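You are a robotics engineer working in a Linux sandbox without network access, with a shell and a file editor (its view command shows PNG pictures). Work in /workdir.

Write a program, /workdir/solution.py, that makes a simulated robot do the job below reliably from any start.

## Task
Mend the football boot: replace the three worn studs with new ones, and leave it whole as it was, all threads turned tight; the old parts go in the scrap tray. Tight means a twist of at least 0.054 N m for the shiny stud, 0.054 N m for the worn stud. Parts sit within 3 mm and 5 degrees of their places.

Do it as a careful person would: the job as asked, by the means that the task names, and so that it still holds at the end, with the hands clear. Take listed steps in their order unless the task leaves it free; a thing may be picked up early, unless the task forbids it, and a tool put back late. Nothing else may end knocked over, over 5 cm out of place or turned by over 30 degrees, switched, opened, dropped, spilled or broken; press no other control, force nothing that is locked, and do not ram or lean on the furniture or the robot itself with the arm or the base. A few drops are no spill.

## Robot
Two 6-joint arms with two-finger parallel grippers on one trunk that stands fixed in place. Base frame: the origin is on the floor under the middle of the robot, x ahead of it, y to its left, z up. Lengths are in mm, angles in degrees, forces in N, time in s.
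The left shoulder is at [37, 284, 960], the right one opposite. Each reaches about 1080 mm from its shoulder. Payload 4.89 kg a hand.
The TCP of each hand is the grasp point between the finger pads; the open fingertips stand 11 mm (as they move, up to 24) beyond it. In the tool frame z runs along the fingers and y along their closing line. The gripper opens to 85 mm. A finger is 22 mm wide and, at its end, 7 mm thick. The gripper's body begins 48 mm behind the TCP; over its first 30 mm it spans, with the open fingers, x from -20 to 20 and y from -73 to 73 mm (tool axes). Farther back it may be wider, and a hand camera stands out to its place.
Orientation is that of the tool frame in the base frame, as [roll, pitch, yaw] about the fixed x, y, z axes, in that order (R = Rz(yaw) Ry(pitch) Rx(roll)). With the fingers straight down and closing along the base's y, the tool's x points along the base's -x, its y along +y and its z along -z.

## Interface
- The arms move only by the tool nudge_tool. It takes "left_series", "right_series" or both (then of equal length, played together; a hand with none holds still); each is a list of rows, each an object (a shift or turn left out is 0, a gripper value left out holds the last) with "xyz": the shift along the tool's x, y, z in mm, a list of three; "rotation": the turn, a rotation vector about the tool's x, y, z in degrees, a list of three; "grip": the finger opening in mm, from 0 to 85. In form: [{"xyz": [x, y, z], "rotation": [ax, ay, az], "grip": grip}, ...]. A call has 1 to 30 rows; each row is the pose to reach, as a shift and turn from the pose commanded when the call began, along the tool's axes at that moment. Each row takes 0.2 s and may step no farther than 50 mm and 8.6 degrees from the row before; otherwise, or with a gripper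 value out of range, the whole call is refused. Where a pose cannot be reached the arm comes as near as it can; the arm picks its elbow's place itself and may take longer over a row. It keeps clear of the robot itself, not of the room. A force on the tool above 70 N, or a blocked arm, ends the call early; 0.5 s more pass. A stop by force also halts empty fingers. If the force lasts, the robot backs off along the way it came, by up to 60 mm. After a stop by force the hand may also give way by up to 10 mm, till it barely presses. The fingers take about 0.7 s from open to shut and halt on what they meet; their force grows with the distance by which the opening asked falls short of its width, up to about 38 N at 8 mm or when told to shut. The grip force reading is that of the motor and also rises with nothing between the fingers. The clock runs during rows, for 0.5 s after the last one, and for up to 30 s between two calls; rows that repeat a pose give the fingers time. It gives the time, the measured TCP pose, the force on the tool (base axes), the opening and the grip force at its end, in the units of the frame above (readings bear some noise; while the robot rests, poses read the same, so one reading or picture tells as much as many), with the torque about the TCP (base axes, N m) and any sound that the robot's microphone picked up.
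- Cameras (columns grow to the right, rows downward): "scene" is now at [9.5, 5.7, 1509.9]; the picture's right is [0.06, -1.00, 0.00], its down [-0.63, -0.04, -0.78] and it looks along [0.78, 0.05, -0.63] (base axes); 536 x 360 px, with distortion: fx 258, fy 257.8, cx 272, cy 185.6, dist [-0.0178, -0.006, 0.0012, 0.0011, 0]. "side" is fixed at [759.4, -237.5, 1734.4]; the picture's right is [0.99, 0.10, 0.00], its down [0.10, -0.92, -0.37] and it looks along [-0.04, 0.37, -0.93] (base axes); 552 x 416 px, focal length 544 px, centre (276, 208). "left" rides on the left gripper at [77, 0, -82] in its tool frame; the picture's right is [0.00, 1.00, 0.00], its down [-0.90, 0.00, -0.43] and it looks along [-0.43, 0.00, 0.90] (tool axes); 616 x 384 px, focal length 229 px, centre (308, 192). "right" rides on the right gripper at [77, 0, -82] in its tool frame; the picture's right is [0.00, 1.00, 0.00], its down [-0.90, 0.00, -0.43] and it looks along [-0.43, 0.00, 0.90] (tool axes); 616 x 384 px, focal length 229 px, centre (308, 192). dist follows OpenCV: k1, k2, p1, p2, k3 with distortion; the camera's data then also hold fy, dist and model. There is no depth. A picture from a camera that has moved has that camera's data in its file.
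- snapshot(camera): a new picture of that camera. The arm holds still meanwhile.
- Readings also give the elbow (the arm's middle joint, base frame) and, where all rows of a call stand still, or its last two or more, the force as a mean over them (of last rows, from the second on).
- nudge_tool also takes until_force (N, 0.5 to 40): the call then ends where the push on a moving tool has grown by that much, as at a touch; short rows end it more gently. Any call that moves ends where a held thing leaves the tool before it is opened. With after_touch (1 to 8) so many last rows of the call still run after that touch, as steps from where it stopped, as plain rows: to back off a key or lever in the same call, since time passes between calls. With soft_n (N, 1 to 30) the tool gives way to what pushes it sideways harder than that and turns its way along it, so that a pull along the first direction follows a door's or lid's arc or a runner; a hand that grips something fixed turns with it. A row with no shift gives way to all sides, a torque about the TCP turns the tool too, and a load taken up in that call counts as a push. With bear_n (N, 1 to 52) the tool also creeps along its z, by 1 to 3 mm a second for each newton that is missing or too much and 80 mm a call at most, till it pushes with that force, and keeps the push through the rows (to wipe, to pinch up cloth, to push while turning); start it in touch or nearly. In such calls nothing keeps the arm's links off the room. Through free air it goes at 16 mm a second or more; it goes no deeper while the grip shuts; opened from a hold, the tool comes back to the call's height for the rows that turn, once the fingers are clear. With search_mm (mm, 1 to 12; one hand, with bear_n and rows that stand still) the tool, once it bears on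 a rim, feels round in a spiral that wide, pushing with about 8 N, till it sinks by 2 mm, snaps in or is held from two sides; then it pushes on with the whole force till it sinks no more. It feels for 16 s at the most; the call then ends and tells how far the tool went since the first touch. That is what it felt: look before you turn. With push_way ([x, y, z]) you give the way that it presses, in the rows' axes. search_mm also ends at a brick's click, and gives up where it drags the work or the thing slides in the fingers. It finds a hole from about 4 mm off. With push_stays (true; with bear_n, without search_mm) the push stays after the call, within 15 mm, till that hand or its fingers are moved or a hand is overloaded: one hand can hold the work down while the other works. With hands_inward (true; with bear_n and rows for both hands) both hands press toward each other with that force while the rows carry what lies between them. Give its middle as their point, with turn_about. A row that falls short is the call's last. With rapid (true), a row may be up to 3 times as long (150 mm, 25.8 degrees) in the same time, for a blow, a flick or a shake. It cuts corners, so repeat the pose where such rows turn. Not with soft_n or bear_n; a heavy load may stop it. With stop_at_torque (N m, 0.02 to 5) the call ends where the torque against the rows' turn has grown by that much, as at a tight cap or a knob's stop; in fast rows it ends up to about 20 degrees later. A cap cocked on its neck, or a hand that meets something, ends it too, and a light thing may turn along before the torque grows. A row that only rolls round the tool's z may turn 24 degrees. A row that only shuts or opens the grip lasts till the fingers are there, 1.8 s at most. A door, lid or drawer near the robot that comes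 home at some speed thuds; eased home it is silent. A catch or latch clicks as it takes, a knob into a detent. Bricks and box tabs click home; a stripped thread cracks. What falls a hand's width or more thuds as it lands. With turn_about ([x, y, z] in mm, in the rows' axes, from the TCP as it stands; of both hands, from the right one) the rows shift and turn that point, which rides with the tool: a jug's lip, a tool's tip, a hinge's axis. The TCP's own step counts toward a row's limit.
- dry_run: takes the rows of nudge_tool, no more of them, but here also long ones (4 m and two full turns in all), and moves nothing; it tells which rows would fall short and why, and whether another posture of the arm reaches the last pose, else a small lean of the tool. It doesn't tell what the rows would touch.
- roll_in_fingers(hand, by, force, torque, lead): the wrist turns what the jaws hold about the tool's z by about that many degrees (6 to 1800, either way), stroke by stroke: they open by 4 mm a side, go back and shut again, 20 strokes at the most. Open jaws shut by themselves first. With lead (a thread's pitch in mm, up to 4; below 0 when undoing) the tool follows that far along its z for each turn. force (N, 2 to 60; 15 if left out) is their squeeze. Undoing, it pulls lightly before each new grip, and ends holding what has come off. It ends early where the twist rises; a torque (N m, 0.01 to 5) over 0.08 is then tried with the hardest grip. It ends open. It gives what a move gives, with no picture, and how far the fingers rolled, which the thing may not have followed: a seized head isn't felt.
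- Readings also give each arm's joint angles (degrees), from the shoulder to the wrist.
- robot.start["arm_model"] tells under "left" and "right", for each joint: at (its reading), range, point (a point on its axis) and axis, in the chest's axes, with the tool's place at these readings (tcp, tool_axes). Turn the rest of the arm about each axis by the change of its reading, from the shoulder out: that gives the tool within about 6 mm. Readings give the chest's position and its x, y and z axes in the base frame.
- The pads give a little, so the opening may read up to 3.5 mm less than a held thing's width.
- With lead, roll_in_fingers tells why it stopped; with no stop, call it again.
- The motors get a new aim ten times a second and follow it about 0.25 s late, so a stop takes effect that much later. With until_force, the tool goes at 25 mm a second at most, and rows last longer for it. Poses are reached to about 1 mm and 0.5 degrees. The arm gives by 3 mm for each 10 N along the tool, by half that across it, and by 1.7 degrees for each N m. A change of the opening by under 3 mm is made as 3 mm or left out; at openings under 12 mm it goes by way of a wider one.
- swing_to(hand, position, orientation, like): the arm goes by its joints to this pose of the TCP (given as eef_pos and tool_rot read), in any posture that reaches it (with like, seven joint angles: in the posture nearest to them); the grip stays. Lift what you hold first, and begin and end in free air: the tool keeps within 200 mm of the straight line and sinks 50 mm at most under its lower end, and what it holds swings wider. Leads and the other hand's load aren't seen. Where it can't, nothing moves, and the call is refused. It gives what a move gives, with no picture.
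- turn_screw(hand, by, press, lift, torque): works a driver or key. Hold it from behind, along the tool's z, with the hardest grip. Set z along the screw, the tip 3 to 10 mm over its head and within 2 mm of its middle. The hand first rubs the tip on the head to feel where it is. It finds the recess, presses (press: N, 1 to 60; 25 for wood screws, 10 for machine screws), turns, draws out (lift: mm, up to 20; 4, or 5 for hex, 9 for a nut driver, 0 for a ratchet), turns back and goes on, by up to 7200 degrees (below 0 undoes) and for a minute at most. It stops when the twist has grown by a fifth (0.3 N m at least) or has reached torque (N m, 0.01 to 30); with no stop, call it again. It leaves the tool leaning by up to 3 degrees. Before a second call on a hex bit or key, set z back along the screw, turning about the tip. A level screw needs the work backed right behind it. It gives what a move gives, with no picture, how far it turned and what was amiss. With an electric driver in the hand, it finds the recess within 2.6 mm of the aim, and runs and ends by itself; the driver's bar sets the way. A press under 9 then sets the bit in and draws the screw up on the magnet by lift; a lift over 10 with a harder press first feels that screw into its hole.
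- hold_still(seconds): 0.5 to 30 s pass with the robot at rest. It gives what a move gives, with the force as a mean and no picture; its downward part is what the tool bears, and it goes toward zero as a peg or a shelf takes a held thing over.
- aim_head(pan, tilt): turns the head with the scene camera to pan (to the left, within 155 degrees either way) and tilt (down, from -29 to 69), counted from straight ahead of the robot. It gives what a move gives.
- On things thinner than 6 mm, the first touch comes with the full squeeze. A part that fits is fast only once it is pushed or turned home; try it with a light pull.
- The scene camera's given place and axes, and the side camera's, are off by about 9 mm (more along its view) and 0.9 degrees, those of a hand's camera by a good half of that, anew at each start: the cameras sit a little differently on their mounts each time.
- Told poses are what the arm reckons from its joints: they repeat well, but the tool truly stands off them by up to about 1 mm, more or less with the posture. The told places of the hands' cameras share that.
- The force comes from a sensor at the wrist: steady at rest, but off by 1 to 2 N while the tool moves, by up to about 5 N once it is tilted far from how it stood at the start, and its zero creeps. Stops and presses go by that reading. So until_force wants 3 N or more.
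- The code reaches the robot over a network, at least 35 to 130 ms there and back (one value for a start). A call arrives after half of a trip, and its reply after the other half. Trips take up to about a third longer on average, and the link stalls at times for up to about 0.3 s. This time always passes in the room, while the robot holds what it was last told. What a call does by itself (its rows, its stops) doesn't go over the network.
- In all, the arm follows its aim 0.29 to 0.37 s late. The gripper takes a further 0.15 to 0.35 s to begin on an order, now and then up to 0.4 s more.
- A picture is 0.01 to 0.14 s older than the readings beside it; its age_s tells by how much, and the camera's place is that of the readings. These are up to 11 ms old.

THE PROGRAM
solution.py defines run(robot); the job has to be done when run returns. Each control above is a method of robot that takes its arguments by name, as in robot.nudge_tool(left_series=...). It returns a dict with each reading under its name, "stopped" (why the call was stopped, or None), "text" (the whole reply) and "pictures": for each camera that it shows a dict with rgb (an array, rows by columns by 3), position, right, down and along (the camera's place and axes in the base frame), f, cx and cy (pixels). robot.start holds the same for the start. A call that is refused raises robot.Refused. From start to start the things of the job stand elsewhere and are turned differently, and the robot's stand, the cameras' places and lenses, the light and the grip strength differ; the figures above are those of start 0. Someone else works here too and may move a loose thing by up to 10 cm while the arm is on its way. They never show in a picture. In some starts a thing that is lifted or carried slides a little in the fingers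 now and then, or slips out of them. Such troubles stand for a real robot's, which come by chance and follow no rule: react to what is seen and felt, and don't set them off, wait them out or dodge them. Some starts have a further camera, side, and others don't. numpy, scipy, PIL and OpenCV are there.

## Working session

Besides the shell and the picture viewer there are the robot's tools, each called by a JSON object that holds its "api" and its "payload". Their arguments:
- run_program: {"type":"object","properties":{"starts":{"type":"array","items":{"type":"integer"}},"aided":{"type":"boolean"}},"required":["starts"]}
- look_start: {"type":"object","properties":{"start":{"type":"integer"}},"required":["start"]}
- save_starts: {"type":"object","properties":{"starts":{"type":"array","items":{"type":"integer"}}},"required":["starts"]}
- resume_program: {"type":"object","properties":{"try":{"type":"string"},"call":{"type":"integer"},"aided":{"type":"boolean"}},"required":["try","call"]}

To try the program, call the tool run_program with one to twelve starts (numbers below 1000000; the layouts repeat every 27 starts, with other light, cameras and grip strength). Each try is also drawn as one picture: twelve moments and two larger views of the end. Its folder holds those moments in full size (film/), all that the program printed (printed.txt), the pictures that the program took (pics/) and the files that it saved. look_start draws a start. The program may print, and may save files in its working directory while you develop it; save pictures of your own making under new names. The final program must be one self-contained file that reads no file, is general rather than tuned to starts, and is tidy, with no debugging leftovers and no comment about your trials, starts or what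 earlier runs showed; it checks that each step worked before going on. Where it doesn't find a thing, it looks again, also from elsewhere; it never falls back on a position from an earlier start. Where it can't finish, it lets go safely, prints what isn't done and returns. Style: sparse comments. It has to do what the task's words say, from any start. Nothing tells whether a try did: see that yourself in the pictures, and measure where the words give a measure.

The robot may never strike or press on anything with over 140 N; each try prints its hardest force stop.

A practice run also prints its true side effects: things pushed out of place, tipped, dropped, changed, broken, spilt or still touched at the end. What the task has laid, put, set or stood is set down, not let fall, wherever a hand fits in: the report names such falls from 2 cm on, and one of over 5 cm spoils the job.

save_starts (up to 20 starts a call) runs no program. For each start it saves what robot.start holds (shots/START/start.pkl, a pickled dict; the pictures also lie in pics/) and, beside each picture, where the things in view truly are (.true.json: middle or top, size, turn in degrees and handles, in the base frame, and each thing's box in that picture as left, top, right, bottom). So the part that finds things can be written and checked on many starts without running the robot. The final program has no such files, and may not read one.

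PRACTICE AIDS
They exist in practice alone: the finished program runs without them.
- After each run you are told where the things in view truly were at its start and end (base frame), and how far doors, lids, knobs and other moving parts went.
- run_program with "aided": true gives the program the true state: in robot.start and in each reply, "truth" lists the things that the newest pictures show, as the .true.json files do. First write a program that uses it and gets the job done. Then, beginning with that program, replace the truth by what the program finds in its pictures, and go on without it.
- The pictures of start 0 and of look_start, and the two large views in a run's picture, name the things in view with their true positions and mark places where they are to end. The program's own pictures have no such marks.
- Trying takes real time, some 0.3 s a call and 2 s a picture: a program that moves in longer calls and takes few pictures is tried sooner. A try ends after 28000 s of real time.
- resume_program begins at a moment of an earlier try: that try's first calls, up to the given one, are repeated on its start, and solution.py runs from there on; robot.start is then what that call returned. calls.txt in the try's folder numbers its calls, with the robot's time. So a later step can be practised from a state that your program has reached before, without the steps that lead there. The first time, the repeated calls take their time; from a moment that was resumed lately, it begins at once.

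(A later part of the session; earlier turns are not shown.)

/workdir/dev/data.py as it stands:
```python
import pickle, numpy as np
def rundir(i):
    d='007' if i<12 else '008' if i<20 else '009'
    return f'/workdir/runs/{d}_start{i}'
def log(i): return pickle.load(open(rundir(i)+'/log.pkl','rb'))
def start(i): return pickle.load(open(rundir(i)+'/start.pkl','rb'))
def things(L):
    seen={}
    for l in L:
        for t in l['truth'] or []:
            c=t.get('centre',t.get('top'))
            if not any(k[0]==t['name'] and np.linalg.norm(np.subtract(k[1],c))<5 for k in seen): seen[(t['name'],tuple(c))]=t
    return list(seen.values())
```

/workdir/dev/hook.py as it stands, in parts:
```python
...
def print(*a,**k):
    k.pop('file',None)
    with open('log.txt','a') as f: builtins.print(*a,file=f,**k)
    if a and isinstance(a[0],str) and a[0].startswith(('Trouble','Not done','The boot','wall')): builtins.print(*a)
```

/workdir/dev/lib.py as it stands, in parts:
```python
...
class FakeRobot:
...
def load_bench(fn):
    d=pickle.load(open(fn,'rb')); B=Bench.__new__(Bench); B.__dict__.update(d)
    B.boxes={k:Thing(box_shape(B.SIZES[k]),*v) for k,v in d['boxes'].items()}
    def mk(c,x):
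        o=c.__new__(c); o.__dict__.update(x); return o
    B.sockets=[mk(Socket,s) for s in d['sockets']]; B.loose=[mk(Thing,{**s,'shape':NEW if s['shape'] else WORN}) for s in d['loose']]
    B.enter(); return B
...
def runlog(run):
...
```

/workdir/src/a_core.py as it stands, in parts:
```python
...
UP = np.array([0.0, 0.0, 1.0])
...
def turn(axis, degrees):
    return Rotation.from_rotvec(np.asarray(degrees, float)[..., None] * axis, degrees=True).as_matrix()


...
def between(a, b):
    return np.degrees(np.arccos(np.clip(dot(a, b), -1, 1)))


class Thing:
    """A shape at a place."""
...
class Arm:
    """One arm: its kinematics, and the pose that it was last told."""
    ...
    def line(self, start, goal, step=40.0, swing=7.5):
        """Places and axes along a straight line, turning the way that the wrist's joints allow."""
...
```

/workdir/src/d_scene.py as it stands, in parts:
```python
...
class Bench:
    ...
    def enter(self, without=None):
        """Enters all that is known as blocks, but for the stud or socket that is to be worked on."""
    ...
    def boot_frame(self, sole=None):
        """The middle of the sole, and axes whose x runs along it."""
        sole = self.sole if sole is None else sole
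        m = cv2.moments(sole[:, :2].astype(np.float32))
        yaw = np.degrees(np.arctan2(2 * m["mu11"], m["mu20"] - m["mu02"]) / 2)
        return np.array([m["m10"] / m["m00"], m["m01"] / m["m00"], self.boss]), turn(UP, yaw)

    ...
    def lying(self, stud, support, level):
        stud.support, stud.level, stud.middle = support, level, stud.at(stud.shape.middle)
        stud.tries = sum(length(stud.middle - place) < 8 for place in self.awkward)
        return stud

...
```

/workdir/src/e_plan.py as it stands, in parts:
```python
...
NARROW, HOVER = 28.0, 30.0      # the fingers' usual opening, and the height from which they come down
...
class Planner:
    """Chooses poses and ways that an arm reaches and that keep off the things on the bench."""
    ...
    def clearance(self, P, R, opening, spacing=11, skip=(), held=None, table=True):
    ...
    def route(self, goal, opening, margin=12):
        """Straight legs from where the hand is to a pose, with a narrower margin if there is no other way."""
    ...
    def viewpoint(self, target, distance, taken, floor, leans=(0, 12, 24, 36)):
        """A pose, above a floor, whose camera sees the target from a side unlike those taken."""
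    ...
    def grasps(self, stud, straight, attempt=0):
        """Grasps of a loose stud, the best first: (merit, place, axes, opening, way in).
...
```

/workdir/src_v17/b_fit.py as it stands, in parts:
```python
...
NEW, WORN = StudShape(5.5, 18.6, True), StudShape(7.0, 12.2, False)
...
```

```bash
cd /workdir; cat src/d_scene.py; cat dev/hook.py
```

```text
# ---------------------------------------------------------------- the bench

def tinted(rgb, name):
    low, high = {"sole": ((4, 110, 90), (13, 255, 255)), "sole from afar": ((5, 150, 100), (12, 255, 255)),
                 "tray": ((-8, 130, 30), (4, 255, 255)), "mat": ((100, 55, 30), (120, 255, 255)),
                 "rack": ((12, 85, 90), (26, 200, 255))}[name]
    hsv = cv2.cvtColor(rgb, cv2.COLOR_RGB2HSV).astype(int)
    hsv[..., 0] -= 180 * (hsv[..., 0] > 160)
    return np.all((hsv >= low) & (hsv <= high), -1)


def disc(radius):
    return cv2.getStructuringElement(cv2.MORPH_ELLIPSE, (2 * radius + 1,) * 2)


def outlines(mask, opening=1, closing=3):
    """The outlines of a mask's patches, the largest first."""
    mask = cv2.morphologyEx(mask.astype(np.uint8), cv2.MORPH_OPEN, disc(opening))
    mask = cv2.morphologyEx(mask, cv2.MORPH_CLOSE, disc(closing))
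    found = cv2.findContours(mask, cv2.RETR_EXTERNAL, cv2.CHAIN_APPROX_NONE)[0]
    return [c[:, 0] for c in sorted(found, key=cv2.contourArea, reverse=True) if len(c) > 12]


def peaks(values, spacing, least):
    """The (x, y) cells of the local maxima, the highest first."""
    found = np.argwhere((values == cv2.dilate(values, disc(spacing))) & (values > least))
    return found[np.argsort(-values[tuple(found.T)])][:, ::-1]


def best_apart(studs, gap):
    """Of fits that lie close together, keeps the best."""
    studs = sorted(studs, key=lambda stud: -stud.score)
    middles = [stud.at(stud.shape.middle) for stud in studs]
    return [stud for k, stud in enumerate(studs) if all(length(middles[k] - other) > gap for other in middles[:k])]


class Socket:
    """A threaded hole in the sole. Its state is "worn", "empty", "started" or "sound"."""

    def __init__(self, stud):
        self.place, self.flat = stud.place, bearing(stud.axes[:, 0])
        self.state = "worn" if stud.shape is WORN else "sound"
        self.mended = self.state == "worn"
        self.turns_in = HOME

    def rise(self):
        return max(THREAD - self.turns_in * PITCH / 360, 0.0)

    def stud(self):
        return Thing(WORN if self.state == "worn" else NEW, self.place + self.rise() * UP, turn(UP, self.flat))


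class Bench:
    """What stands on the table, as a plan in millimetre cells, and how much room it leaves."""
    CELLS = 700
    SIZES = {"plate": (220, 120, 15), "rack": (140, 50, 20), "tray": (120, 90, 25)}
    BOSS, TRAY_FLOOR, LAST = 4.0, 4.0, 160.8      # heights: a socket's rim, the tray's floor, the rims over the mat
    UNDERSIDE = (10, 65, 105, 145, 160), (38, 64, 81, 100, 120)     # from the plate's middle toward the toe; height

    def __init__(self, middle):
        self.corner = np.round(middle[:2]) - self.CELLS / 2
        self.boss = middle[2]
        self.blocks, self.boxes = {}, {}
        self.sole = self.mat_area = self.brink = None
        self.sockets, self.loose, self.scrapped = [], [], []
        self.awkward, self.phantoms = [], []      # places where a grasp was tried; where a stud was seen wrongly
        self.bar = 0.57                           # the score from which a fit may be a stud

    @property
    def mat(self):
        return self.boss - self.LAST

    def plan(self, view, image, z, cell=1):
        """An image of a view laid onto the level plane at z."""
        lens = np.array([[view.focal[0], 0, view.centre[0]], [0, view.focal[1], view.centre[1]], [0, 0, 1]])
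        to_view = lens @ view.axes.T @ np.column_stack([[cell, 0, 0], [0, cell, 0], np.r_[self.corner, z] - view.place])
        count = self.CELLS // cell
        laid = cv2.warpPerspective(image, to_view, (count, count), flags=cv2.INTER_LINEAR | cv2.WARP_INVERSE_MAP)
        laid[np.add.outer(to_view[2, 1] * np.arange(count), to_view[2, 0] * np.arange(count)) + to_view[2, 2] < 20] = 0
        return laid

    def unhidden(self, view, z):
        """The pixels in which neither the fingers nor the boot hide the level z."""
        free = view.open_area().astype(np.uint8) * 255
        if self.sole is not None and z < self.boss - 30:
            outline = self.sole[::8]
            upper = np.vstack([outline, (outline + outline.mean(0)) / 2])
            boot = np.vstack([outline + 15 * UP, np.c_[upper[:, :2], self.underside(upper)]])
            boot = boot[(boot - view.place) @ view.axes[:, 2] > 10]
            if len(boot):
                cv2.fillConvexPoly(free, cv2.convexHull(view.pixels(boot).astype(np.int32)), 0)
        return free

    def seeing(self, views, point, most):
        return [v for v in views_of(views, point, len(views))
                if self.unhidden(v, point[2])[tuple(np.rint(v.pixels(point)).astype(int)[::-1])]][:most]

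    def mosaic(self, views, z):
        """The level z from above, as the median of the views, and how many of them see each cell."""
        seen = np.array([self.plan(v, self.unhidden(v, z), z) == 255 for v in views])
        stack = np.array([self.plan(v, v.rgb, z) for v in views])
        stack[~seen] = 255
        count = seen.sum(0)
        return np.take_along_axis(np.sort(stack, 0), (np.maximum(count - 1, 0) // 2)[None, ..., None], 0)[0], count

    # -- room

    def cells(self, points):
        return np.clip(np.rint(points[..., :2] - self.corner).astype(np.int32), 0, self.CELLS - 1)

    def area(self, shapes):
        mask = np.zeros((self.CELLS,) * 2, np.uint8)
        for points in shapes:
            cv2.fillPoly(mask, [np.rint((np.asarray(points)[:, :2] - self.corner) * 8).astype(np.int32)], 1, shift=3)
        return mask

    def block(self, name, mask, top):
        """Enters something solid that reaches from the table, or from the boot's underside, up to a height."""
        self.blocks.pop(name, None)
        if mask.any():
            outside, inside = (cv2.distanceTransform(m.astype(np.uint8), cv2.DIST_L2, 5) for m in (mask == 0, mask > 0))
            self.blocks[name] = (np.minimum(outside, 999) - np.clip(inside - 1, 0, 999), np.float32(top))

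    def underside(self, points):
        """Up to what height there is room under the boot, whose rounded upper hangs over the plate."""
        if "plate" not in self.boxes:
            return np.zeros(len(points))
        plate = self.boxes["plate"]
        along, across, _ = ((points - plate.place) @ plate.axes).T
        return self.mat + np.interp(along, *self.UNDERSIDE) + np.minimum(np.abs(across), 46) ** 2 / 85

    def room(self, points, skip=()):
        """How far points are from the nearest solid thing, up to 60 mm; the table is not counted."""
        cells, heights = self.cells(points).reshape(-1, 2), points[..., 2].astype(np.float32).ravel()
        index, least = cells[:, 1] * self.CELLS + cells[:, 0], np.full(len(heights), 60, np.float32)
        headroom = 0.8 * (self.underside(points.reshape(-1, 3)).astype(np.float32) - heights)
        for name, (distance, top) in self.blocks.items():
            if name not in skip:
                low = np.flatnonzero(heights < top + 60)
                beside, clear = distance.ravel()[index[low]], heights[low] - top
                if top > self.boss - 2 * self.BOSS:
                    clear = np.maximum(clear, headroom[low])
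                apart = np.where((beside > 0) & (clear > 0), np.sqrt(beside ** 2 + clear ** 2), np.maximum(beside, clear))
                least[low] = np.minimum(least[low], apart)
        return least.reshape(points.shape[:-1])

    def exposure(self, points):
        """How far points are outside the part of the mat on which a stud that slipped would stay."""
        cells = self.cells(points)
        return self.brink[cells[..., 1], cells[..., 0]]

    def footprint(self, name):
        return self.area([self.boxes[name].at(oblong(*self.SIZES[name]))] if name in self.boxes else [])

    def enter(self, without=None):
        """Enters all that is known as blocks, but for the stud or socket that is to be worked on."""
        for name, size in self.SIZES.items():
            mask = self.footprint(name)
            self.block(name, mask - cv2.erode(mask, disc(7)) if name == "tray" else mask, self.mat + size[2])
        self.block("boot", self.area([self.sole]), self.boss - self.BOSS)
        if "plate" in self.boxes:
            self.block("post", self.area([self.boxes["plate"].at(ring(29, 0, 16)) - 50 * self.boxes["plate"].axes[:, 0]]), self.mat + 45)
        others = [s for s in self.sockets if s is not without]
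        self.block("bosses", self.area([s.place + ring(10.5, 0, 12) for s in others]), self.boss)
        for state, top in (("worn", WORN.height), ("sound", NEW.height), ("started", NEW.height + THREAD)):
            self.block(state, self.area([s.place + ring(9.3, 0, 12) for s in others if s.state == state]), self.boss + top)
        scrapped = [self.boxes["tray"].at(place + np.array(ring(12, 0, 12))) for place in self.scrapped]
        self.block("scrapped", self.area(scrapped), self.mat + self.TRAY_FLOOR + FLATS)
        self.blocks = {name: block for name, block in self.blocks.items() if not name.startswith("loose")}
        for k, stud in enumerate(s for s in self.loose if s is not without):
            parts = [stud.at(part).astype(np.float32) for part in stud.shape.parts]
            self.block("loose %d" % k, self.area([cv2.convexHull(part[:, :2].copy())[:, 0] for part in parts]), np.vstack(parts)[:, 2].max())

    def supports(self):
        """The levels on which a stud may lie, by name, each with its area."""
        levels = {name: (self.mat + rise, cv2.erode(self.footprint(name), disc(rim)) > 0) for name, rise, rim in
                  (("plate", self.SIZES["plate"][2], 1), ("rack", self.SIZES["rack"][2], 1), ("tray", self.TRAY_FLOOR, 8))}
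        taken = sum(self.footprint(name) for name in self.SIZES) + (self.blocks.get("clutter", [1])[0] <= 0)
        around = cv2.distanceTransform(1 - self.mat_area, cv2.DIST_L2, 5) < 110
        levels["table"] = (self.mat, around & (cv2.dilate(taken.astype(np.uint8), disc(4)) == 0))
        studs = self.area([s.place + ring(15, 0, 12) for s in self.sockets if s.state != "empty"])
        levels["boot"] = (self.boss - self.BOSS, self.area([self.sole]) > studs)
        return levels

    # -- the boot

    def find_sole(self, views):
        """Takes the height at which the views agree best on the sole's outline."""
        masks = []
        for v in views:
            orange = tinted(cv2.blur(v.rgb, (3, 3)), "sole")
            masks.append(np.dstack([orange & v.open_area(), ~orange & v.open_area()]).astype(np.float32))

        def votes(z, cell):
            return cv2.split(sum(self.plan(v, m, z, cell) for v, m in zip(views, masks)))

        def discord(z):
            ayes, noes = votes(z, 3)
            return np.sum(ayes * noes) / max(np.sum(ayes ** 2), 1)

        z = self.boss - self.BOSS
        if not self.sockets:
            z = min(z + np.arange(-90, 91, 10.0), key=discord)
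            z = min(z + np.arange(-8, 9, 2.0), key=discord) + 3
        self.boss = z + self.BOSS
        ayes, noes = votes(z, 1)
        patches = self.area([outline + self.corner for outline in outlines(ayes > 0.6 * noes + 1, 2, 12)])
        for outline in outlines(patches, 22, 1):
            wide, long = sorted(cv2.minAreaRect(outline)[1])
            if 200 < long < 340 and 70 < wide < 130:
                return np.column_stack([outline + self.corner, np.full(len(outline), z)])
        raise Trouble("the boot is not to be seen")

    def boot_frame(self, sole=None):
        """The middle of the sole, and axes whose x runs along it."""
        sole = self.sole if sole is None else sole
        m = cv2.moments(sole[:, :2].astype(np.float32))
        yaw = np.degrees(np.arctan2(2 * m["mu11"], m["mu20"] - m["mu02"]) / 2)
        return np.array([m["m10"] / m["m00"], m["m01"] / m["m00"], self.boss]), turn(UP, yaw)

    def find_sockets(self, views):
        self.sole = self.find_sole(views)
        inside, found = cv2.erode(self.area([self.sole]), disc(7)), []
        for shape in (NEW, WORN):
            z = self.boss + shape.height - 1
            seen = [self.plan(v, self.unhidden(v, z), z) == 255 for v in views]
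            like = sum(self.plan(v, np.maximum(v.likeness(shape.shiny), 0), z) * free for v, free in zip(views, seen))
            like = cv2.GaussianBlur(like / (np.sum(seen, 0) + 0.5), (0, 0), 3.0)
            for x, y in peaks((like - cv2.GaussianBlur(like, (0, 0), 8.0)) * inside, 10, 0.1)[:10]:
                rough = np.r_[self.corner + (x, y), self.boss]
                near = views_of(views, rough, 8)
                found += [fit_standing_stud(near, rough, shape)] if len(near) > 1 else []
        studs = best_apart([stud for stud in found if stud.score > 0.55], 20)
        if sum(stud.shape is WORN for stud in studs) != WORN_STUDS:
            raise Trouble("the worn studs are not all to be seen")
        self.sockets = [Socket(stud) for stud in studs]
        self.boss = float(np.median([s.place[2] for s in self.sockets]))
        self.sole[:, 2] = self.boss - self.BOSS
        for socket in self.sockets:
            socket.place[2] = self.boss

    def shift_boot(self, old, new, turned):
        self.sole = new + (self.sole - old) @ turned.T
        for socket in self.sockets:
            socket.place, socket.flat = new + turned @ (socket.place - old), socket.flat + bearing(turned[:, 0])
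        self.boxes["plate"] = self.boxes["plate"].seen_from(old, np.eye(3)).carried_by(new, turned)

    def track_boot(self, views, about, reach=4):
        """Follows a small shift of the boot by the studs that stand in it."""
        studs = [s.stud() for s in self.sockets if s.state in ("worn", "sound")]
        members = [(stud.seen_from(about, np.eye(3)), views_of(views, stud.at(stud.shape.middle), 3)) for stud in studs]
        group = Group([member for member in members if member[1]])
        if not group.members:
            raise Trouble("no stud of the boot is in view")
        place = group.search(views, about + grid(*[range(-reach, reach + 1, 2)] * 2, [0]), np.eye(3), 1.5)
        fit = group.fit(views, place, np.eye(3), [0.8, 0.8, 0, 0, 0, reach / 8 * (len(group.members) > 2)], count=96)
        print("   track %d %.2f" % (len(group.members), fit.score), (fit.place - about)[:2].round(1), round(bearing(fit.axes[:, 0]), 1))  #D
        if fit.score < 0.35:
            raise Trouble("the boot is not where it was")
        self.shift_boot(about, fit.place, fit.axes)

    def find_boot_again(self, views):
        (old, old_axes), (new, new_axes) = self.boot_frame(), self.boot_frame(self.find_sole(views))
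        yaw = (bearing(new_axes[:, 0]) - bearing(old_axes[:, 0]) + 90) % 180 - 90
        if length(new - old) > 6 or abs(yaw) > 3:
            self.shift_boot(old, new, turn(UP, yaw))
        self.track_boot(views, self.boot_frame()[0], 10)

    def find_plate(self, views):
        """Finds the base plate of the last; it lies nearer to the heel, and its x is turned toward the toe."""
        middle, axes = self.boot_frame()
        shape, near = box_shape(self.SIZES["plate"]), views_of(views, middle - self.LAST * UP, 10)
        places = middle + grid(range(-45, 46, 3), range(-6, 7, 3), [-self.LAST]) @ axes.T
        place = shape.search(near, places, axes, 1.5)
        axes = axes @ turn(UP, 180 * ((place - middle) @ axes[:, 0] > 0))
        self.boxes["plate"] = shape.fit(near, place, axes, [2, 2, 0, 0, 0, 1.2], count=240)

    # -- the things around it

    def find_box(self, views, name):
        size, fits = self.SIZES[name], []
        picture, count = self.mosaic(views, self.mat + size[2] - 2)
        for outline in outlines(tinted(picture, name) & (count > 0), 2, 3):
            middle, sides, yaw = cv2.minAreaRect(outline)
            misfit = np.abs(np.sort(sides)[::-1] - size[:2]).max()
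            before = bearing(self.boxes[name].axes[:, 0]) if name in self.boxes else 0
            yaw = before + (yaw + 90 * (sides[0] < sides[1]) - before + 90) % 180 - 90
            box = Thing(box_shape(size), np.r_[self.corner + middle, self.mat], turn(UP, yaw))
            if misfit < 16 and name == "rack":
                near = self.seeing(views, box.place + size[2] * UP, 6)
                if len(near) > 1:
                    fits.append(box.shape.fit(near, box.place, box.axes, [2, 2, 1.5, 0, 0, 1.5], count=240))
            elif misfit < 16:
                box.score = 1 - misfit / 40
                fits.append(box)
        best = max((f for f in fits if f.score > 0.6), key=lambda f: f.score, default=None)
        if best:
            self.boxes[name] = best
        return best

    def find_clutter(self, views):
        """Whatever is neither mat nor table counts as 45 mm high at its edge, and twice that farther in."""
        picture, count = self.mosaic(views, self.mat)
        patches = [o for o in outlines(tinted(picture, "mat") & (count > 0), 2, 3) if cv2.contourArea(o) > 8000]
        if not patches:
            raise Trouble("the mat is not to be seen")
        self.mat_area = self.area([cv2.convexHull(np.vstack(patches))[:, 0] + self.corner])
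        self.brink = cv2.distanceTransform(1 - cv2.erode(self.mat_area, disc(45)), cv2.DIST_L2, 5)
        known = self.mat_area | cv2.dilate(self.footprint("tray") | self.footprint("rack"), disc(6))
        beyond = (cv2.dilate(known, disc(4)) == 0) & (count > 0)
        shade = np.log(cv2.blur(picture, (3, 3)) + 8.0)
        shade -= np.median(shade[beyond & (cv2.dilate(self.mat_area, disc(25)) > 0)], 0)
        other = beyond & ((np.ptp(shade, axis=2) > 0.3) | (shade.mean(2) < -0.9))
        clutter = self.area([o + self.corner for o in outlines(other, 3, 5) if cv2.contourArea(o) > 700])
        self.block("clutter", clutter, self.mat + 45)
        self.block("tall clutter", cv2.erode(clutter, disc(24)), self.mat + 90)

    def stud_spots(self, views, place, radius):
        """Places, the likeliest first, around which the views show a ring of edges of a stud's size."""
        y, x = np.mgrid[-15:16, -15:16]
        far, around = np.hypot(x, y), np.arctan2(y, x)
        arcs = [np.exp(-((far - 8.3) / 2.0) ** 2 / 2 + 6 * np.cos(around - k * np.pi / 4)) for k in range(8)]
        spots, near = [], self.area([place + ring(radius, 0, 24)]) > 0
        for name, (z, area) in self.supports().items():
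            if not (area & near).any() or (name == "boot") != (place[2] > self.boss - 50):
                continue
            total = count = 0.0
            for view in views:
                seen = cv2.erode(self.plan(view, self.unhidden(view, z), z + 9), disc(3)) == 255
                total, count = total + edge_field(self.plan(view, view.rgb, z + 9)) * seen[..., None], count + seen
            edges = (total / (count[..., None] + 0.7)).astype(np.float32)
            sectors = np.sort([sum(cv2.filter2D(edges[..., k], -1, arc * wave(2 * around) / arc.sum())
                                   for k, wave in enumerate((np.cos, np.sin))) for arc in arcs], 0)
            value = sectors[1:5].mean(0) * (area & near)
            spots += [(value[y, x], np.r_[self.corner + (x, y), z], name) for x, y in peaks(value, 9, 0.04)]
        return [spot[1:] for spot in sorted(spots, key=lambda spot: -spot[0])]

    def loose_stud(self, views, spot, support):
        near = self.seeing(views, spot + 8 * UP, 5)
        shapes = [shape for shape in (NEW, WORN) if len(near) > 1 and fit_loose_stud(near, spot, shape, False).score > self.bar - 0.19]
        if shapes:
            stud = self.lying(max((fit_loose_stud(near, spot, shape) for shape in shapes), key=lambda f: f.score), support, spot[2])
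            doubted = any(length(stud.middle - place) < 15 for place in self.phantoms)
            return stud if stud.score > (0.76 if doubted else self.bar) else None

    def lying(self, stud, support, level):
        stud.support, stud.level, stud.middle = support, level, stud.at(stud.shape.middle)
        stud.tries = sum(length(stud.middle - place) < 8 for place in self.awkward)
        return stud

    def enter_in_socket(self, stud):
        """If a stud stands in a socket that was thought empty, it is entered there."""
        for socket in self.sockets:
            if socket.state == "empty" and stud.axes[2, 2] > 0.95 and length(stud.place - socket.place - 2 * UP) < 6.5:
                socket.state, socket.flat = "started" if stud.shape is NEW else "worn", bearing(stud.axes[:, 0])
                print("   in a socket: %.2f" % stud.score, socket.state, stud.place - socket.place)  #D
                return True
        return False

    def find_loose(self, views, place, radius):
        """Renews what is known of the loose studs around a place."""
        found = []
        for spot, support in self.stud_spots(views, place, radius)[:int(radius / 10) + 2]:
            if all(length(spot + 8 * UP - stud.middle) > 13 or stud.score < 0.7 for stud in found):
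                found += filter(None, [self.loose_stud(views, spot, support)])
        found = [stud for stud in best_apart(found, 13) if not self.enter_in_socket(stud)]
        print("   loose", *("%s %s %s t%.0f %.2f;" % ("new" if s.shape is NEW else "worn", s.support, s.middle.round(1), between(s.axes[:, 2], UP), s.score) for s in found))  #D
        kept = [stud for stud in self.loose if length(stud.middle - place) > radius - 10
                and all(length(stud.middle - other.middle) > 13 for other in found)]
        self.loose = kept + [stud for stud in found if stud.shape is NEW or stud.support != "tray"]
        return found


# ================= development hooks
import pickle, time, traceback, sys, io
np.set_printoptions(precision=2, suppress=True, linewidth=200, legacy="1.25")
class Spy:
    def __init__(s, robot): s.r=robot; s.start=robot.start; s.Refused=robot.Refused; s.last=robot.start; s.n=0; s.log=[]; s.truth=robot.start.get('truth')
    def __getattr__(s, name):
        f=getattr(s.r,name)
        def g(**k):
            s.n+=1
            if s.last['time']>CAP: raise Cap()
            o=f(**k)
            if name=='snapshot':
                c=k['camera']; s.truth=o.get('truth')
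                s.log.append(dict(n=s.n,cam=c,pic={a:b for a,b in o['pictures'][c].items() if a!='rgb'},truth=s.truth,state={a:b for a,b in s.last.items() if a not in('pictures','truth','arm_model')}))
            else:
                s.last=o
                extra=[l for l in o['text'].split('\n') if any(w in l.lower() for w in('sound','heard','thud','crack','click','short'))]
                if extra: print('   [%d]'%s.n,' | '.join(extra)[:200])
            return o
        return g
class Pick(pickle.Pickler):
    def persistent_id(s,o):
        if isinstance(o,Spy): return 'robot'
        if o is NEW: return 'NEW'
        if o is WORN: return 'WORN'
        if isinstance(o,type) and o.__name__ in globals() and globals()[o.__name__] is o: return 'class '+o.__name__
def unpick(fn,robot):
    u=pickle.Unpickler(open(fn,'rb')); u.persistent_load=lambda k: robot if k=='robot' else globals()[k.split()[-1]]
    return u.load()
def true_studs(job):
    return [t for t in job.robot.truth or [] if 'stud' in t['name'] and 'rack' not in t['name'] and 'centre' in t]
class Cap(Exception): pass
def _begin(job,step):
    print('== [%d] t=%s'%(job.robot.n,job.robot.last['time']),step[0].__name__,*[s.place[:2].round() for s in step[1:] if isinstance(s,Socket)],flush=True)
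    if job.bench and SAVE:
        try:
            j=copy.copy(job); j.bench=copy.copy(job.bench); j.bench.blocks={k:v for k,v in job.bench.blocks.items() if 'clutter' in k}
            j.arms=[copy.copy(a) for a in job.arms]; j.arm=j.arms[job.arms.index(job.arm)] if job.arm else None
            for a in j.arms: a.overview=[]; a.reply=None
            f=io.BytesIO(); Pick(f).dump(j)
            import zlib; open('state_%d.z'%job.robot.n,'wb').write(zlib.compress(f.getvalue(),1))
        except Exception as e: print('nosave',e)
Job.begin=_begin
_held=Job.look_at_held
def _look_at_held(job,*a):
    r=_held(job,*a); arm=job.arm
    for t in true_studs(job):
        if length(np.array(t['centre'])-arm.at)<45:
            h=arm.held; print('      true centre err (tool)',(h.at([0,0,7 if h.shape is NEW else 3.7])-(np.array(t['centre'])-arm.at)@arm.axes).round(1),'tilt',t['tilt'],'mine %.0f'%between((arm.axes@h.axes)[:,2],UP))
    return r
Job.look_at_held=_look_at_held
_choose=Job.choose_loose
def _choose_loose(job,shape,socket=None):
    s=_choose(job,shape,socket); T=true_studs(job)
    if T:
        t=min(T,key=lambda t:length(s.middle-t['centre'])); print('      true err',(s.at([0,0,7 if shape is NEW else 3.7])-t['centre']).round(1),'tilt',t['tilt'])
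    return s
Job.choose_loose=_choose_loose
_inspect=Job.inspect
def _insp(job):
    _inspect(job)
    if OLD and job.inspected:
        for s in job.bench.sockets:
            if not s.mended:
                try:
                    job.use(job.turning_arm(s,False)); job.look_at_socket(s); st=job.take_hold(s,-1); st.grip(); print('OLD',s.place.round(),st.tighten(),s.turns_in); job.arm.set_grip(26); job.lift()
                except Trouble as t: print('old',t); job.free_hand()
Job.inspect=_insp
_run=run
def run(robot):
    robot=Spy(robot); t0=time.time()
    try:
        if RESUME:
            import zlib; open('/tmp/_state','wb').write(zlib.decompress(open(RESUME,'rb').read())); job=unpick('/tmp/_state',robot)
            for a in job.arms: a.read(robot.start)
            job.bench.enter(); job.work(); print(job.left_to_do())
        else: _run(robot)
    except Exception: traceback.print_exc(file=sys.stdout)
    print('wall %.0f cpu %.0f sim %s'%(time.time()-t0,time.process_time(),robot.last['time']))
    pickle.dump(robot.log,open('log.pkl','wb'))
import builtins
def print(*a,**k):
    k.pop('file',None)
    with open('log.txt','a') as f: builtins.print(*a,file=f,**k)
    if a and isinstance(a[0],str) and a[0].startswith(('Trouble','Not done','The boot','wall')): builtins.print(*a)
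```

```bash
cd /workdir; ls runs/024_start10/film; cat runs/024_start10/printed.txt | tail -20; ls runs/024_start10/pics | tail -5; cat dev/mont.py; cat dev/build.py; cat dev/ed.py
```

```text
00_0s.png
01_32s.png
02_84s.png
03_165s.png
04_265s.png
05_397s.png
06_587s.png
07_808s.png
08_1058s.png
09_1314s.png
10_1555s.png
11_1784s.png
Trouble: the fingers did not get round a stud
Trouble: the fingers did not get round a stud
Trouble: the fingers did not get round a stud
Trouble? RESULT (85, 25, 60) False 2 435
Trouble: no new stud is to be seen
Trouble: the fingers did not get round a stud
Trouble: the fingers did not get round a stud
Trouble? RESULT (20, -42, 0) False 2 529
Trouble planting the fingers did not get round a stud
Trouble planting the fingers did not get round a stud
Trouble: the fingers did not get round a stud
Trouble: the right hand finds no free way
Trouble: the fingers did not get round a stud
Trouble? RESULT (90, -35, 140) False 2 259
Trouble planting the right hand did not get through: None
wall 2181 cpu 549 sim 1783.6
795_right.png
797_right.json
797_right.png
799_right.json
799_right.png
import pickle, numpy as np, cv2, sys
def mont(ims,cols):
    h=max(i.shape[0] for i in ims); w=max(i.shape[1] for i in ims)
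    rows=(len(ims)+cols-1)//cols
    o=np.zeros((rows*h,cols*w,3),np.uint8)
    for k,i in enumerate(ims):
        o[k//cols*h:k//cols*h+i.shape[0],k%cols*w:k%cols*w+i.shape[1]]=i
    return o
if __name__=='__main__':
  for g in range(3):
    ims=[]
    for i in range(g*9,g*9+9):
        s=pickle.load(open(f'shots/{i}/start.pkl','rb'))
        im=s['pictures']['scene']['rgb'][:,:,::-1].copy()
        cv2.putText(im,str(i),(5,20),0,0.7,(0,255,0),2)
        ims.append(im)
    cv2.imwrite(f'v/scene{g}.png',mont(ims,3))
import sys,glob
src=''.join(open(f).read() for f in sorted(glob.glob('/workdir/src/*.py')))
if sys.argv[1]=='final':
    src=''.join(l for l in src.splitlines(True) if not l.rstrip().endswith('#D'))
else:
    src+='\nSAVE=True\nCAP=6000\nOLD=False\nRESUME=%r\n'%(sys.argv[2] if len(sys.argv)>2 else None)+open('/workdir/dev/hook.py').read()
compile(src,'solution.py','exec')
open('/workdir/solution.py','w').write(src); print(len(src.splitlines()),'lines')
def sub(fn,old,new):
    s=open(fn).read(); assert s.count(old)==1,(fn,old[:60],s.count(old)); open(fn,'w').write(s.replace(old,new))
def span(fn,a,b,new):
    s=open(fn).read(); assert s.count(a)==1,(fn,a,s.count(a)); i=s.index(a); j=s.index(b,i) if b else len(s); open(fn,'w').write(s[:i]+new+s[j:])
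A,B,C,D,P,T,J=('/workdir/src/'+n+'.py' for n in 'a_core b_fit c_calib d_scene e_plan f_turn g_job'.split())
```

```bash
cd /workdir; cat > dev/t_ko.py <<'E'
from lib import *
L,view=runlog('024_start10')
for l in L[-6:]:
    s=l['state']; print(l['n'],l['cam'],s['right_eef_pos'],s['right_tool_rot'],s['right_joint angles'],s['left_eef_pos'])
for t in L[-1]['truth']: print({k:v for k,v in t.items() if k not in('box','handles')})
E
cd dev; OMP_NUM_THREADS=1 python t_ko.py
```

```text
731 right [634.3, -64.3, 987.5] [175.8, 23.9, 138.9] [27.6, 23.4, 0.0, 91.5, 128.2, 110.5, 65.4] [479.9, 379.8, 1157.9]
733 right [888.0, -225.0, 985.0] [167.2, -20.9, 122.5] [-2.7, 51.3, 0.0, 41.4, 91.4, 65.7, 56.9] [480.1, 379.7, 1157.9]
735 right [794.4, -168.1, 987.5] [175.6, 23.6, -160.9] [6.0, 30.3, 0.0, 83.1, 135.5, 80.4, -12.2] [480.0, 379.7, 1157.9]
738 right [850.9, -88.6, 836.7] [-150.9, -22.1, 34.1] [4.0, 55.6, 0.0, 60.6, 119.0, 54.1, 144.9] [480.0, 379.8, 1157.9]
740 right [913.9, -88.4, 881.9] [144.2, -0.1, 179.8] [3.7, 63.4, 0.0, 38.0, 104.2, 54.3, 4.9] [480.0, 379.7, 1158.0]
742 right [882.9, -88.7, 844.9] [132.3, 7.4, 156.8] [3.2, 55.7, 0.0, 73.1, 160.1, 51.4, 34.3] [480.0, 379.8, 1157.9]
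{'name': 'shiny stud', 'centre': [883.0, -15.0, 771.0], 'size': [16.0, 18.0, 24.0], 'yaw': -70.0, 'tilt': 166, 'foot_top_z': [757.0, 786.0]}
{'name': 'shiny stud', 'centre': [716.0, 35.0, 909.0], 'size': [16.0, 18.0, 24.0], 'yaw': 0.0, 'tilt': 0, 'foot_top_z': [897.0, 922.0]}
{'name': 'shiny stud', 'centre': [831.0, -14.0, 909.0], 'size': [16.0, 18.0, 24.0], 'yaw': 0.0, 'tilt': 0, 'foot_top_z': [897.0, 922.0]}
{'name': 'shiny stud', 'centre': [814.0, -31.0, 767.0], 'size': [16.0, 18.0, 24.0], 'yaw': -107.0, 'tilt': 90, 'foot_top_z': [756.0, 779.0]}
{'name': 'shiny stud', 'centre': [880.0, 35.0, 767.0], 'size': [16.0, 18.0, 24.0], 'yaw': 88.0, 'tilt': 90, 'foot_top_z': [756.0, 779.0]}
{'name': 'shiny stud', 'centre': [891.0, 41.0, 909.0], 'size': [16.0, 18.0, 24.0], 'yaw': 0.0, 'tilt': 0, 'foot_top_z': [897.0, 922.0]}
{'name': 'worn stud', 'centre': [716.0, -6.0, 906.0], 'size': [16.0, 18.0, 18.0], 'yaw': 0.0, 'tilt': 0, 'foot_top_z': [897.0, 915.0]}
{'name': 'worn stud', 'centre': [831.0, 44.0, 906.0], 'size': [16.0, 18.0, 18.0], 'yaw': 0.0, 'tilt': 0, 'foot_top_z': [897.0, 915.0]}
{'name': 'worn stud', 'centre': [891.0, -13.0, 906.0], 'size': [16.0, 18.0, 18.0], 'yaw': 0.0, 'tilt': 0, 'foot_top_z': [897.0, 915.0]}
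{'name': 'scrap tray', 'top': [818.0, 155.0, 745.0], 'size': [114.0, 84.0], 'yaw': 0.0}
{'name': 'stud rack', 'centre': [818.0, -93.0, 751.0], 'size': [140.0, 50.0, 20.0], 'yaw': 3.0, 'tilt': 0, 'foot_top_z': [741.0, 761.0]}
{'name': 'football boot', 'centre': [818.0, 15.0, 822.0], 'size': [269.0, 120.0, 161.0], 'yaw': 0.0, 'tilt': 0, 'foot_top_z': [741.0, 902.0]}
{'name': 'dauber brush', 'centre': [818.0, -233.0, 787.0], 'size': [30.0, 30.0, 78.0], 'yaw': -90.0, 'tilt': 0, 'foot_top_z': [748.0, 825.0]}
{'name': 'black cream jar', 'centre': [752.0, -236.0, 769.0], 'size': [48.0, 48.0, 42.0], 'yaw': 0.0, 'tilt': 0, 'foot_top_z': [748.0, 790.0]}
{'name': 'shine caddy', 'centre': [810.0, -273.0, 754.0], 'size': [360.0, 182.0, 28.0], 'yaw': 0.0, 'tilt': 0, 'foot_top_z': [740.0, 768.0]}
{'name': 'dauber brush', 'centre': [818.0, -313.0, 787.0], 'size': [30.0, 30.0, 78.0], 'yaw': -90.0, 'tilt': 0, 'foot_top_z': [748.0, 825.0]}
```

View /workdir/runs/024_start10/film/11_1784s.png

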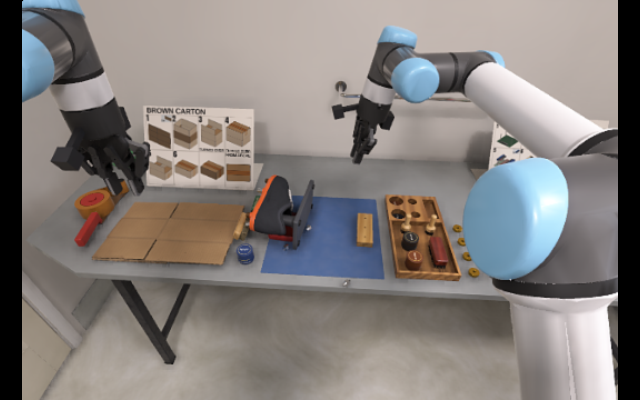

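```bash
cd /workdir; cat dev/t_cover.py; cat dev/fake.py | head -120; ls dev/benches
```

```text
from lib import *
import multiprocessing as mp
i=int(sys.argv[1]); STEP=int(sys.argv[2]); out=sys.argv[3]
B=load_bench('benches/%d.pkl'%i); st=data.start(i); r=FakeRobot(st); B.loose=[]; B.enter()
mid,axes=B.boot_frame(); post=B.boxes['plate'].place+[-50,0,0]
def one(a):
    x,y,yaw=a; m=np.array([x,y,0.]); B.loose=[]; B.enter()
    ax=turn(UP,yaw)@turn([0,1,0],90); p=m-ax@NEW.middle
    c=B.cells(Thing(NEW,p,ax).at(NEW.hull)); d={k:B.blocks[k][0][c[:,1],c[:,0]] for k in('plate','rack','tray','clutter') if k in B.blocks}
    dm={k:B.blocks[k][0][tuple(B.cells(m)[::-1])] for k in d}
    if length((m-post)[:2])<38 or B.footprint('tray')[tuple(B.cells(m)[::-1])]: return None
    sup,lev='table',B.mat
    for k,h in(('plate',15),('rack',20)):
        if dm[k]<-3: sup,lev=k,B.mat+h
    if any(v.min()<0.5 for k,v in d.items() if k!=sup and not(k=='plate' and sup=='rack')): return None
    p[2]=lev+8; s=B.lying(Thing(NEW,p,ax,0.9),sup,lev); B.loose=[s]; res=[]
    t0=time.time()
    for side in('left','right'):
        arm=Arm(r,side); arm.width=28; P=Planner(B,arm); B.enter(); taken=[]; lvl=0
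        for k in range(3):
            pose,sd=P.viewpoint(s.middle+8*UP,150,taken,0)
            if pose:
                try: P.route(pose,28); taken.append(sd); arm.p,arm.R=pose
                except Trouble: pass
        B.enter(s); G=P.grasps(s,False)
        ok=False
        if G:
            g=G[0]; B.enter()
            try:
                w=g[4] if len(g)>4 else way_in(g[2])
                P.route((g[1]-HOVER*w,g[2]),g[3]); B.loose=[]; B.enter(); arm.held=s.seen_from(g[1],g[2]); arm.p,arm.R=g[1]+3*UP-HOVER*w,g[2]; arm.width=16
                pose=P.setting_down(*P.free_places())
                if pose: P.route((pose[0]+40*UP,pose[1]),16); ok=True
            except Trouble: pass
            B.loose=[s]
        res.append((len(taken)>1,bool(G),ok,between(G[0][2][:,2],-UP) if G else 0))
    return x,y,yaw,sup,res,time.time()-t0
rng=np.random.default_rng(1)
pts=[(x+rng.uniform(-3,3),y+rng.uniform(-3,3),rng.uniform(0,360)) for x in np.arange(660,1001,STEP) for y in mid[1]+np.arange(-100,101,STEP)]
with mp.Pool(int(os.environ.get('NP',4))) as pool: R=[q for q in pool.map(one,pts,1) if q]
pickle.dump(R,open('/tmp/%s.pkl'%out,'wb'))
im=np.full((300*2,400*2,3),255,np.uint8); T=lambda p:(int((p[0]-630)*2),int((mid[1]+150-p[1])*2))
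cv2.polylines(im,[np.array([T(p) for p in B.sole])],True,(0,128,255))
for k,b in B.boxes.items(): cv2.polylines(im,[np.array([T(p) for p in b.at(oblong(*B.SIZES[k]))])],True,(100,100,100))
good=0
for x,y,yaw,sup,res,t in R:
    ok=any(v and o for v,g,o,l in res); good+=ok
    col=(0,170,0) if ok else (255,0,0) if any(o for v,g,o,l in res) else (255,0,255) if any(g for v,g,o,l in res) else (0,0,255)
    h=heading(yaw)*7; cv2.line(im,T([x-h[0],y-h[1]]),T([x+h[0],y+h[1]]),col,7)
cv2.imwrite('/workdir/v/%s.png'%out,im); print(i,'covered',good,'of',len(R),'mean time %.1f max %.1f'%(np.mean([q[-1] for q in R]),max(q[-1] for q in R)))
# offline walk through the whole job: true planners, faked senses
from lib import *
import lib, io, contextlib, traceback
class Refused(Exception): pass
class Fake:
    Refused=Refused
    def __init__(s,st):
        s.start=st; s.t=0; s.state={k:v for k,v in st.items() if k.startswith(('left_','right_'))}; s.hold=lambda side:None; s.n=0
    def reply(s): return {**s.state,'stopped':None,'time':round(s.t)}
    def hold_still(s,seconds): s.t+=seconds; return s.reply()
    def nudge_tool(s,**k):
        side='left' if 'left_series' in k else 'right'; rows=k[side+'_series']; assert 1<=len(rows)<=30
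        p=np.array(s.state[side+'_eef_pos']); R=Rotation.from_euler('xyz',s.state[side+'_tool_rot'],degrees=True).as_matrix()
        x0,R0=np.zeros(3),np.eye(3)
        for r in rows:
            x=np.array(r['xyz']); Q=Rotation.from_rotvec(r['rotation'],degrees=True).as_matrix(); d=Rotation.from_matrix(R0.T@Q).as_rotvec(degrees=True)
            if length(x-x0)>50 or length(d)>(24 if length(d[:2])<0.3 else 8.6): raise Refused('step %s %s'%(x-x0,d))
            x0,R0=x,Q
            if 'grip' in r: s.state[side+'_width']=r['grip'] if r['grip']>16 else 16.0
        s.state[side+'_eef_pos']=p+R@x; s.state[side+'_tool_rot']=Rotation.from_matrix(R@Q).as_euler('xyz',degrees=True); s.t+=0.2*len(rows)+0.6
        return s.reply()
def touch(arm,path,R):
    who=sys._getframe(1).f_code.co_name; k={'pick_up':5,'set_down':10,'start_thread':8}.get(who,0)
    arm.play([(p,R) for p in path[:len(path)-k+1 if k else None]]); return k>0
Arm.touch=touch; Arm.look=lambda arm:None
lib.holds_fast=lambda arm,u: sys._getframe(1).f_code.co_name!='undo' or sys._getframe(1).f_locals['self'].socket.turns_in>0
Strokes.tighten=lambda s: s.socket.turns_in>HOME
Strokes.twist=lambda s: 0.1 if s.socket.turns_in>HOME and s.arm.grip<16 and s.sense<0 else 0
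Bench.track_boot=lambda *a:None; Bench.find_boot_again=lambda *a:None; Bench.find_box=lambda b,v,n:b.boxes[n]; Bench.find_clutter=lambda *a:None
lib.calibrate=lambda arm,v:setattr(arm,'calibrated',True)
Arm.look=lambda arm:type('V',(),{})()
Job.stud_in=lambda j,s,v:None if s.state=="empty" else Thing(NEW,s.place,turn(UP,s.flat)); Job.look_at_held=lambda j,t=0:True
rng=np.random.default_rng(0)
def settle(stud,B):
    a=stud.axes[:,2]; m=stud.middle+np.r_[rng.normal(size=2)*3,0]
    yaw=bearing(a)+rng.normal()*12 if abs(a[2])<0.9 else rng.uniform(0,360)
    ax=turn(UP,yaw)@turn([0,1,0],40 if a[2]>0.7 else 90); p=m-ax@stud.shape.middle; p[2]=B.mat-(ax[2]@stud.shape.hull.T).min()
    s=B.lying(Thing(stud.shape,p,ax,0.95),'table',B.mat); s.real=True; return s
def find_loose(B,views,place,radius):
    B.loose=[s if hasattr(s,'real') else settle(s,B) for s in B.loose]
    if radius==75: return [B.lying(Thing(WORN,B.boxes['tray'].at(p),np.eye(3),1),'tray',B.mat+4) for p in B.scrapped]
    return [s for s in B.loose if length(s.middle-place)<radius]
Bench.find_loose=find_loose
Job.begin=lambda j,s:print('==',j.robot.t//1,s[0].__name__,*[x.place[:2].round() for x in s[1:] if isinstance(x,Socket)])
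def walk(i):
    B=load_bench('benches/%d.pkl'%i); r=Fake(data.start(i)); job=Job(r); job.bench=B
    for s in B.loose: s.real=True; s.score=0.9
    if len(B.loose)<3: print('only',len(B.loose))
    job.work()
    for a in job.arms: job.park(a)
    return job
if __name__=='__main__':
  for i in map(int,sys.argv[1:]):
    f=io.StringIO(); t0=time.time(); job=None
    with contextlib.redirect_stdout(f):
        try: job=walk(i)
        except Exception: traceback.print_exc(file=sys.stdout)
    txt=f.getvalue(); open('/tmp/fake%d.txt'%i,'w').write(txt)
    print(i,job and (job.left_to_do(),round(job.robot.t)),'supply',txt.count('supply'),re.findall(r'Trouble: (.*)|(\w*Error.*)',txt)[:6],'arms',''.join(x[0] for x in re.findall(r'strokes (\w+)',txt)),'sw',re.findall(r'strokes.*sweep (\d+)',txt),'%.0fs'%(time.time()-t0),flush=True)
0.pkl
1.pkl
10.pkl
11.pkl
12.pkl
13.pkl
14.pkl
15.pkl
16.pkl
17.pkl
18.pkl
19.pkl
2.pkl
20.pkl
21.pkl
22.pkl
23.pkl
24.pkl
25.pkl
26.pkl
3.pkl
4.pkl
5.pkl
6.pkl
7.pkl
8.pkl
9.pkl
```

```bash
cd /workdir; cat > dev/t_ko2.py <<'E'
from lib import *
B=load_bench('benches/10.pkl'); st=data.start(10); r=FakeRobot(st); B.loose=[]
pl=B.boxes['plate']; mid=B.boot_frame()[0]
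if (pl.place-mid)@pl.axes[:,0]>0: pl.axes=pl.axes@turn(UP,180)
print(pl.place,pl.axes[:,0],mid,B.mat)
ax=turn([1,0,0],180); m=np.array([882.7,-12.4,767.5]); s=B.lying(Thing(NEW,m-ax@NEW.middle,ax,0.9),'plate',B.mat+15)
arm=Arm(r,'right'); arm.width=28; P=Planner(B,arm)
for tries in (0,1,2):
    s.tries=tries; B.loose=[s]; B.enter(s); G=P.grasps(s,False)
    if not G: continue
    _,p,R,o,w=G[0]; print('lean',between(R[:,2],-UP),o,p,R[:,2],R[:,0]); B.enter()
    q=p-HOVER*w
    PP=q+np.arange(0,31,5)[:,None]*UP; print('lift',P.clearance(PP,np.broadcast_to(R,(len(PP),3,3)),o))
    arm.p,arm.R=q+30*UP,R; arm.width=o
    pose,sd=P.viewpoint(B.boxes['rack'].place+20*UP-45*B.boot_frame()[1][:,0],220,[],0)
    at=(arm.p,arm.R)
    for stn in P.route(pose,o):
        a,b=arm.line(at,stn,10,4); print('leg',stn[0],P.clearance(a,b,o)); at=stn
E
cd dev; OMP_NUM_THREADS=1 python t_ko2.py
```

```text
[795.27  15.61 740.73] [ 1. -0.  0.] [821.13  11.87 901.53] 740.7307581585205
lean 51.28165402320936 25 [885.74 -26.33 782.5 ] [-0.22  0.75 -0.63] [ 0.33 -0.55 -0.77]
lift [  3.2    0.61  -3.3   -6.   -10.   -13.86 -17.86]
leg [830.02 -95.36 873.53] [-18.41 -18.79 -17.39 -11.    -5.39   0.     7.    14.39  21.    22.  ]
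leg [714.75 -95.1  885.79] [22. 22. 22. 22. 22. 22. 22. 22. 22. 22. 22. 22. 22. 22. 22. 22. 22. 22. 22. 22. 22. 22. 22. 22.]
lean 54.66640737633465 25 [886.78 -26.66 781.73] [-0.22  0.78 -0.58] [ 0.3  -0.51 -0.81]
lift [  4.81   1.55  -2.45  -6.45 -10.45 -14.45 -18.45]
leg [831.34 -97.3  870.42] [-18.9  -18.28 -16.   -11.    -4.2    1.4    8.    10.05  12.71  14.6 ]
leg [714.75 -95.1  885.79] [19.73 22.   22.   22.   22.   22.   22.   22.   22.   22.   22.   22.   22.   22.   22.   22.   22.   22.   22.   22.   22.   22.   22.   22.   22.  ]
lean 58.62593009900731 25 [886.37 -27.47 779.21] [-0.2   0.83 -0.52] [-0.17  0.49  0.85]
lift [  4.45   0.45  -3.55  -7.55 -11.55 -15.55 -19.55]
leg [ 802.15 -145.56  885.79] [-18.78 -15.39 -11.78  -7.59   0.     5.79  13.2   21.    22.    22.    22.    22.    22.    22.    22.    22.  ]
```

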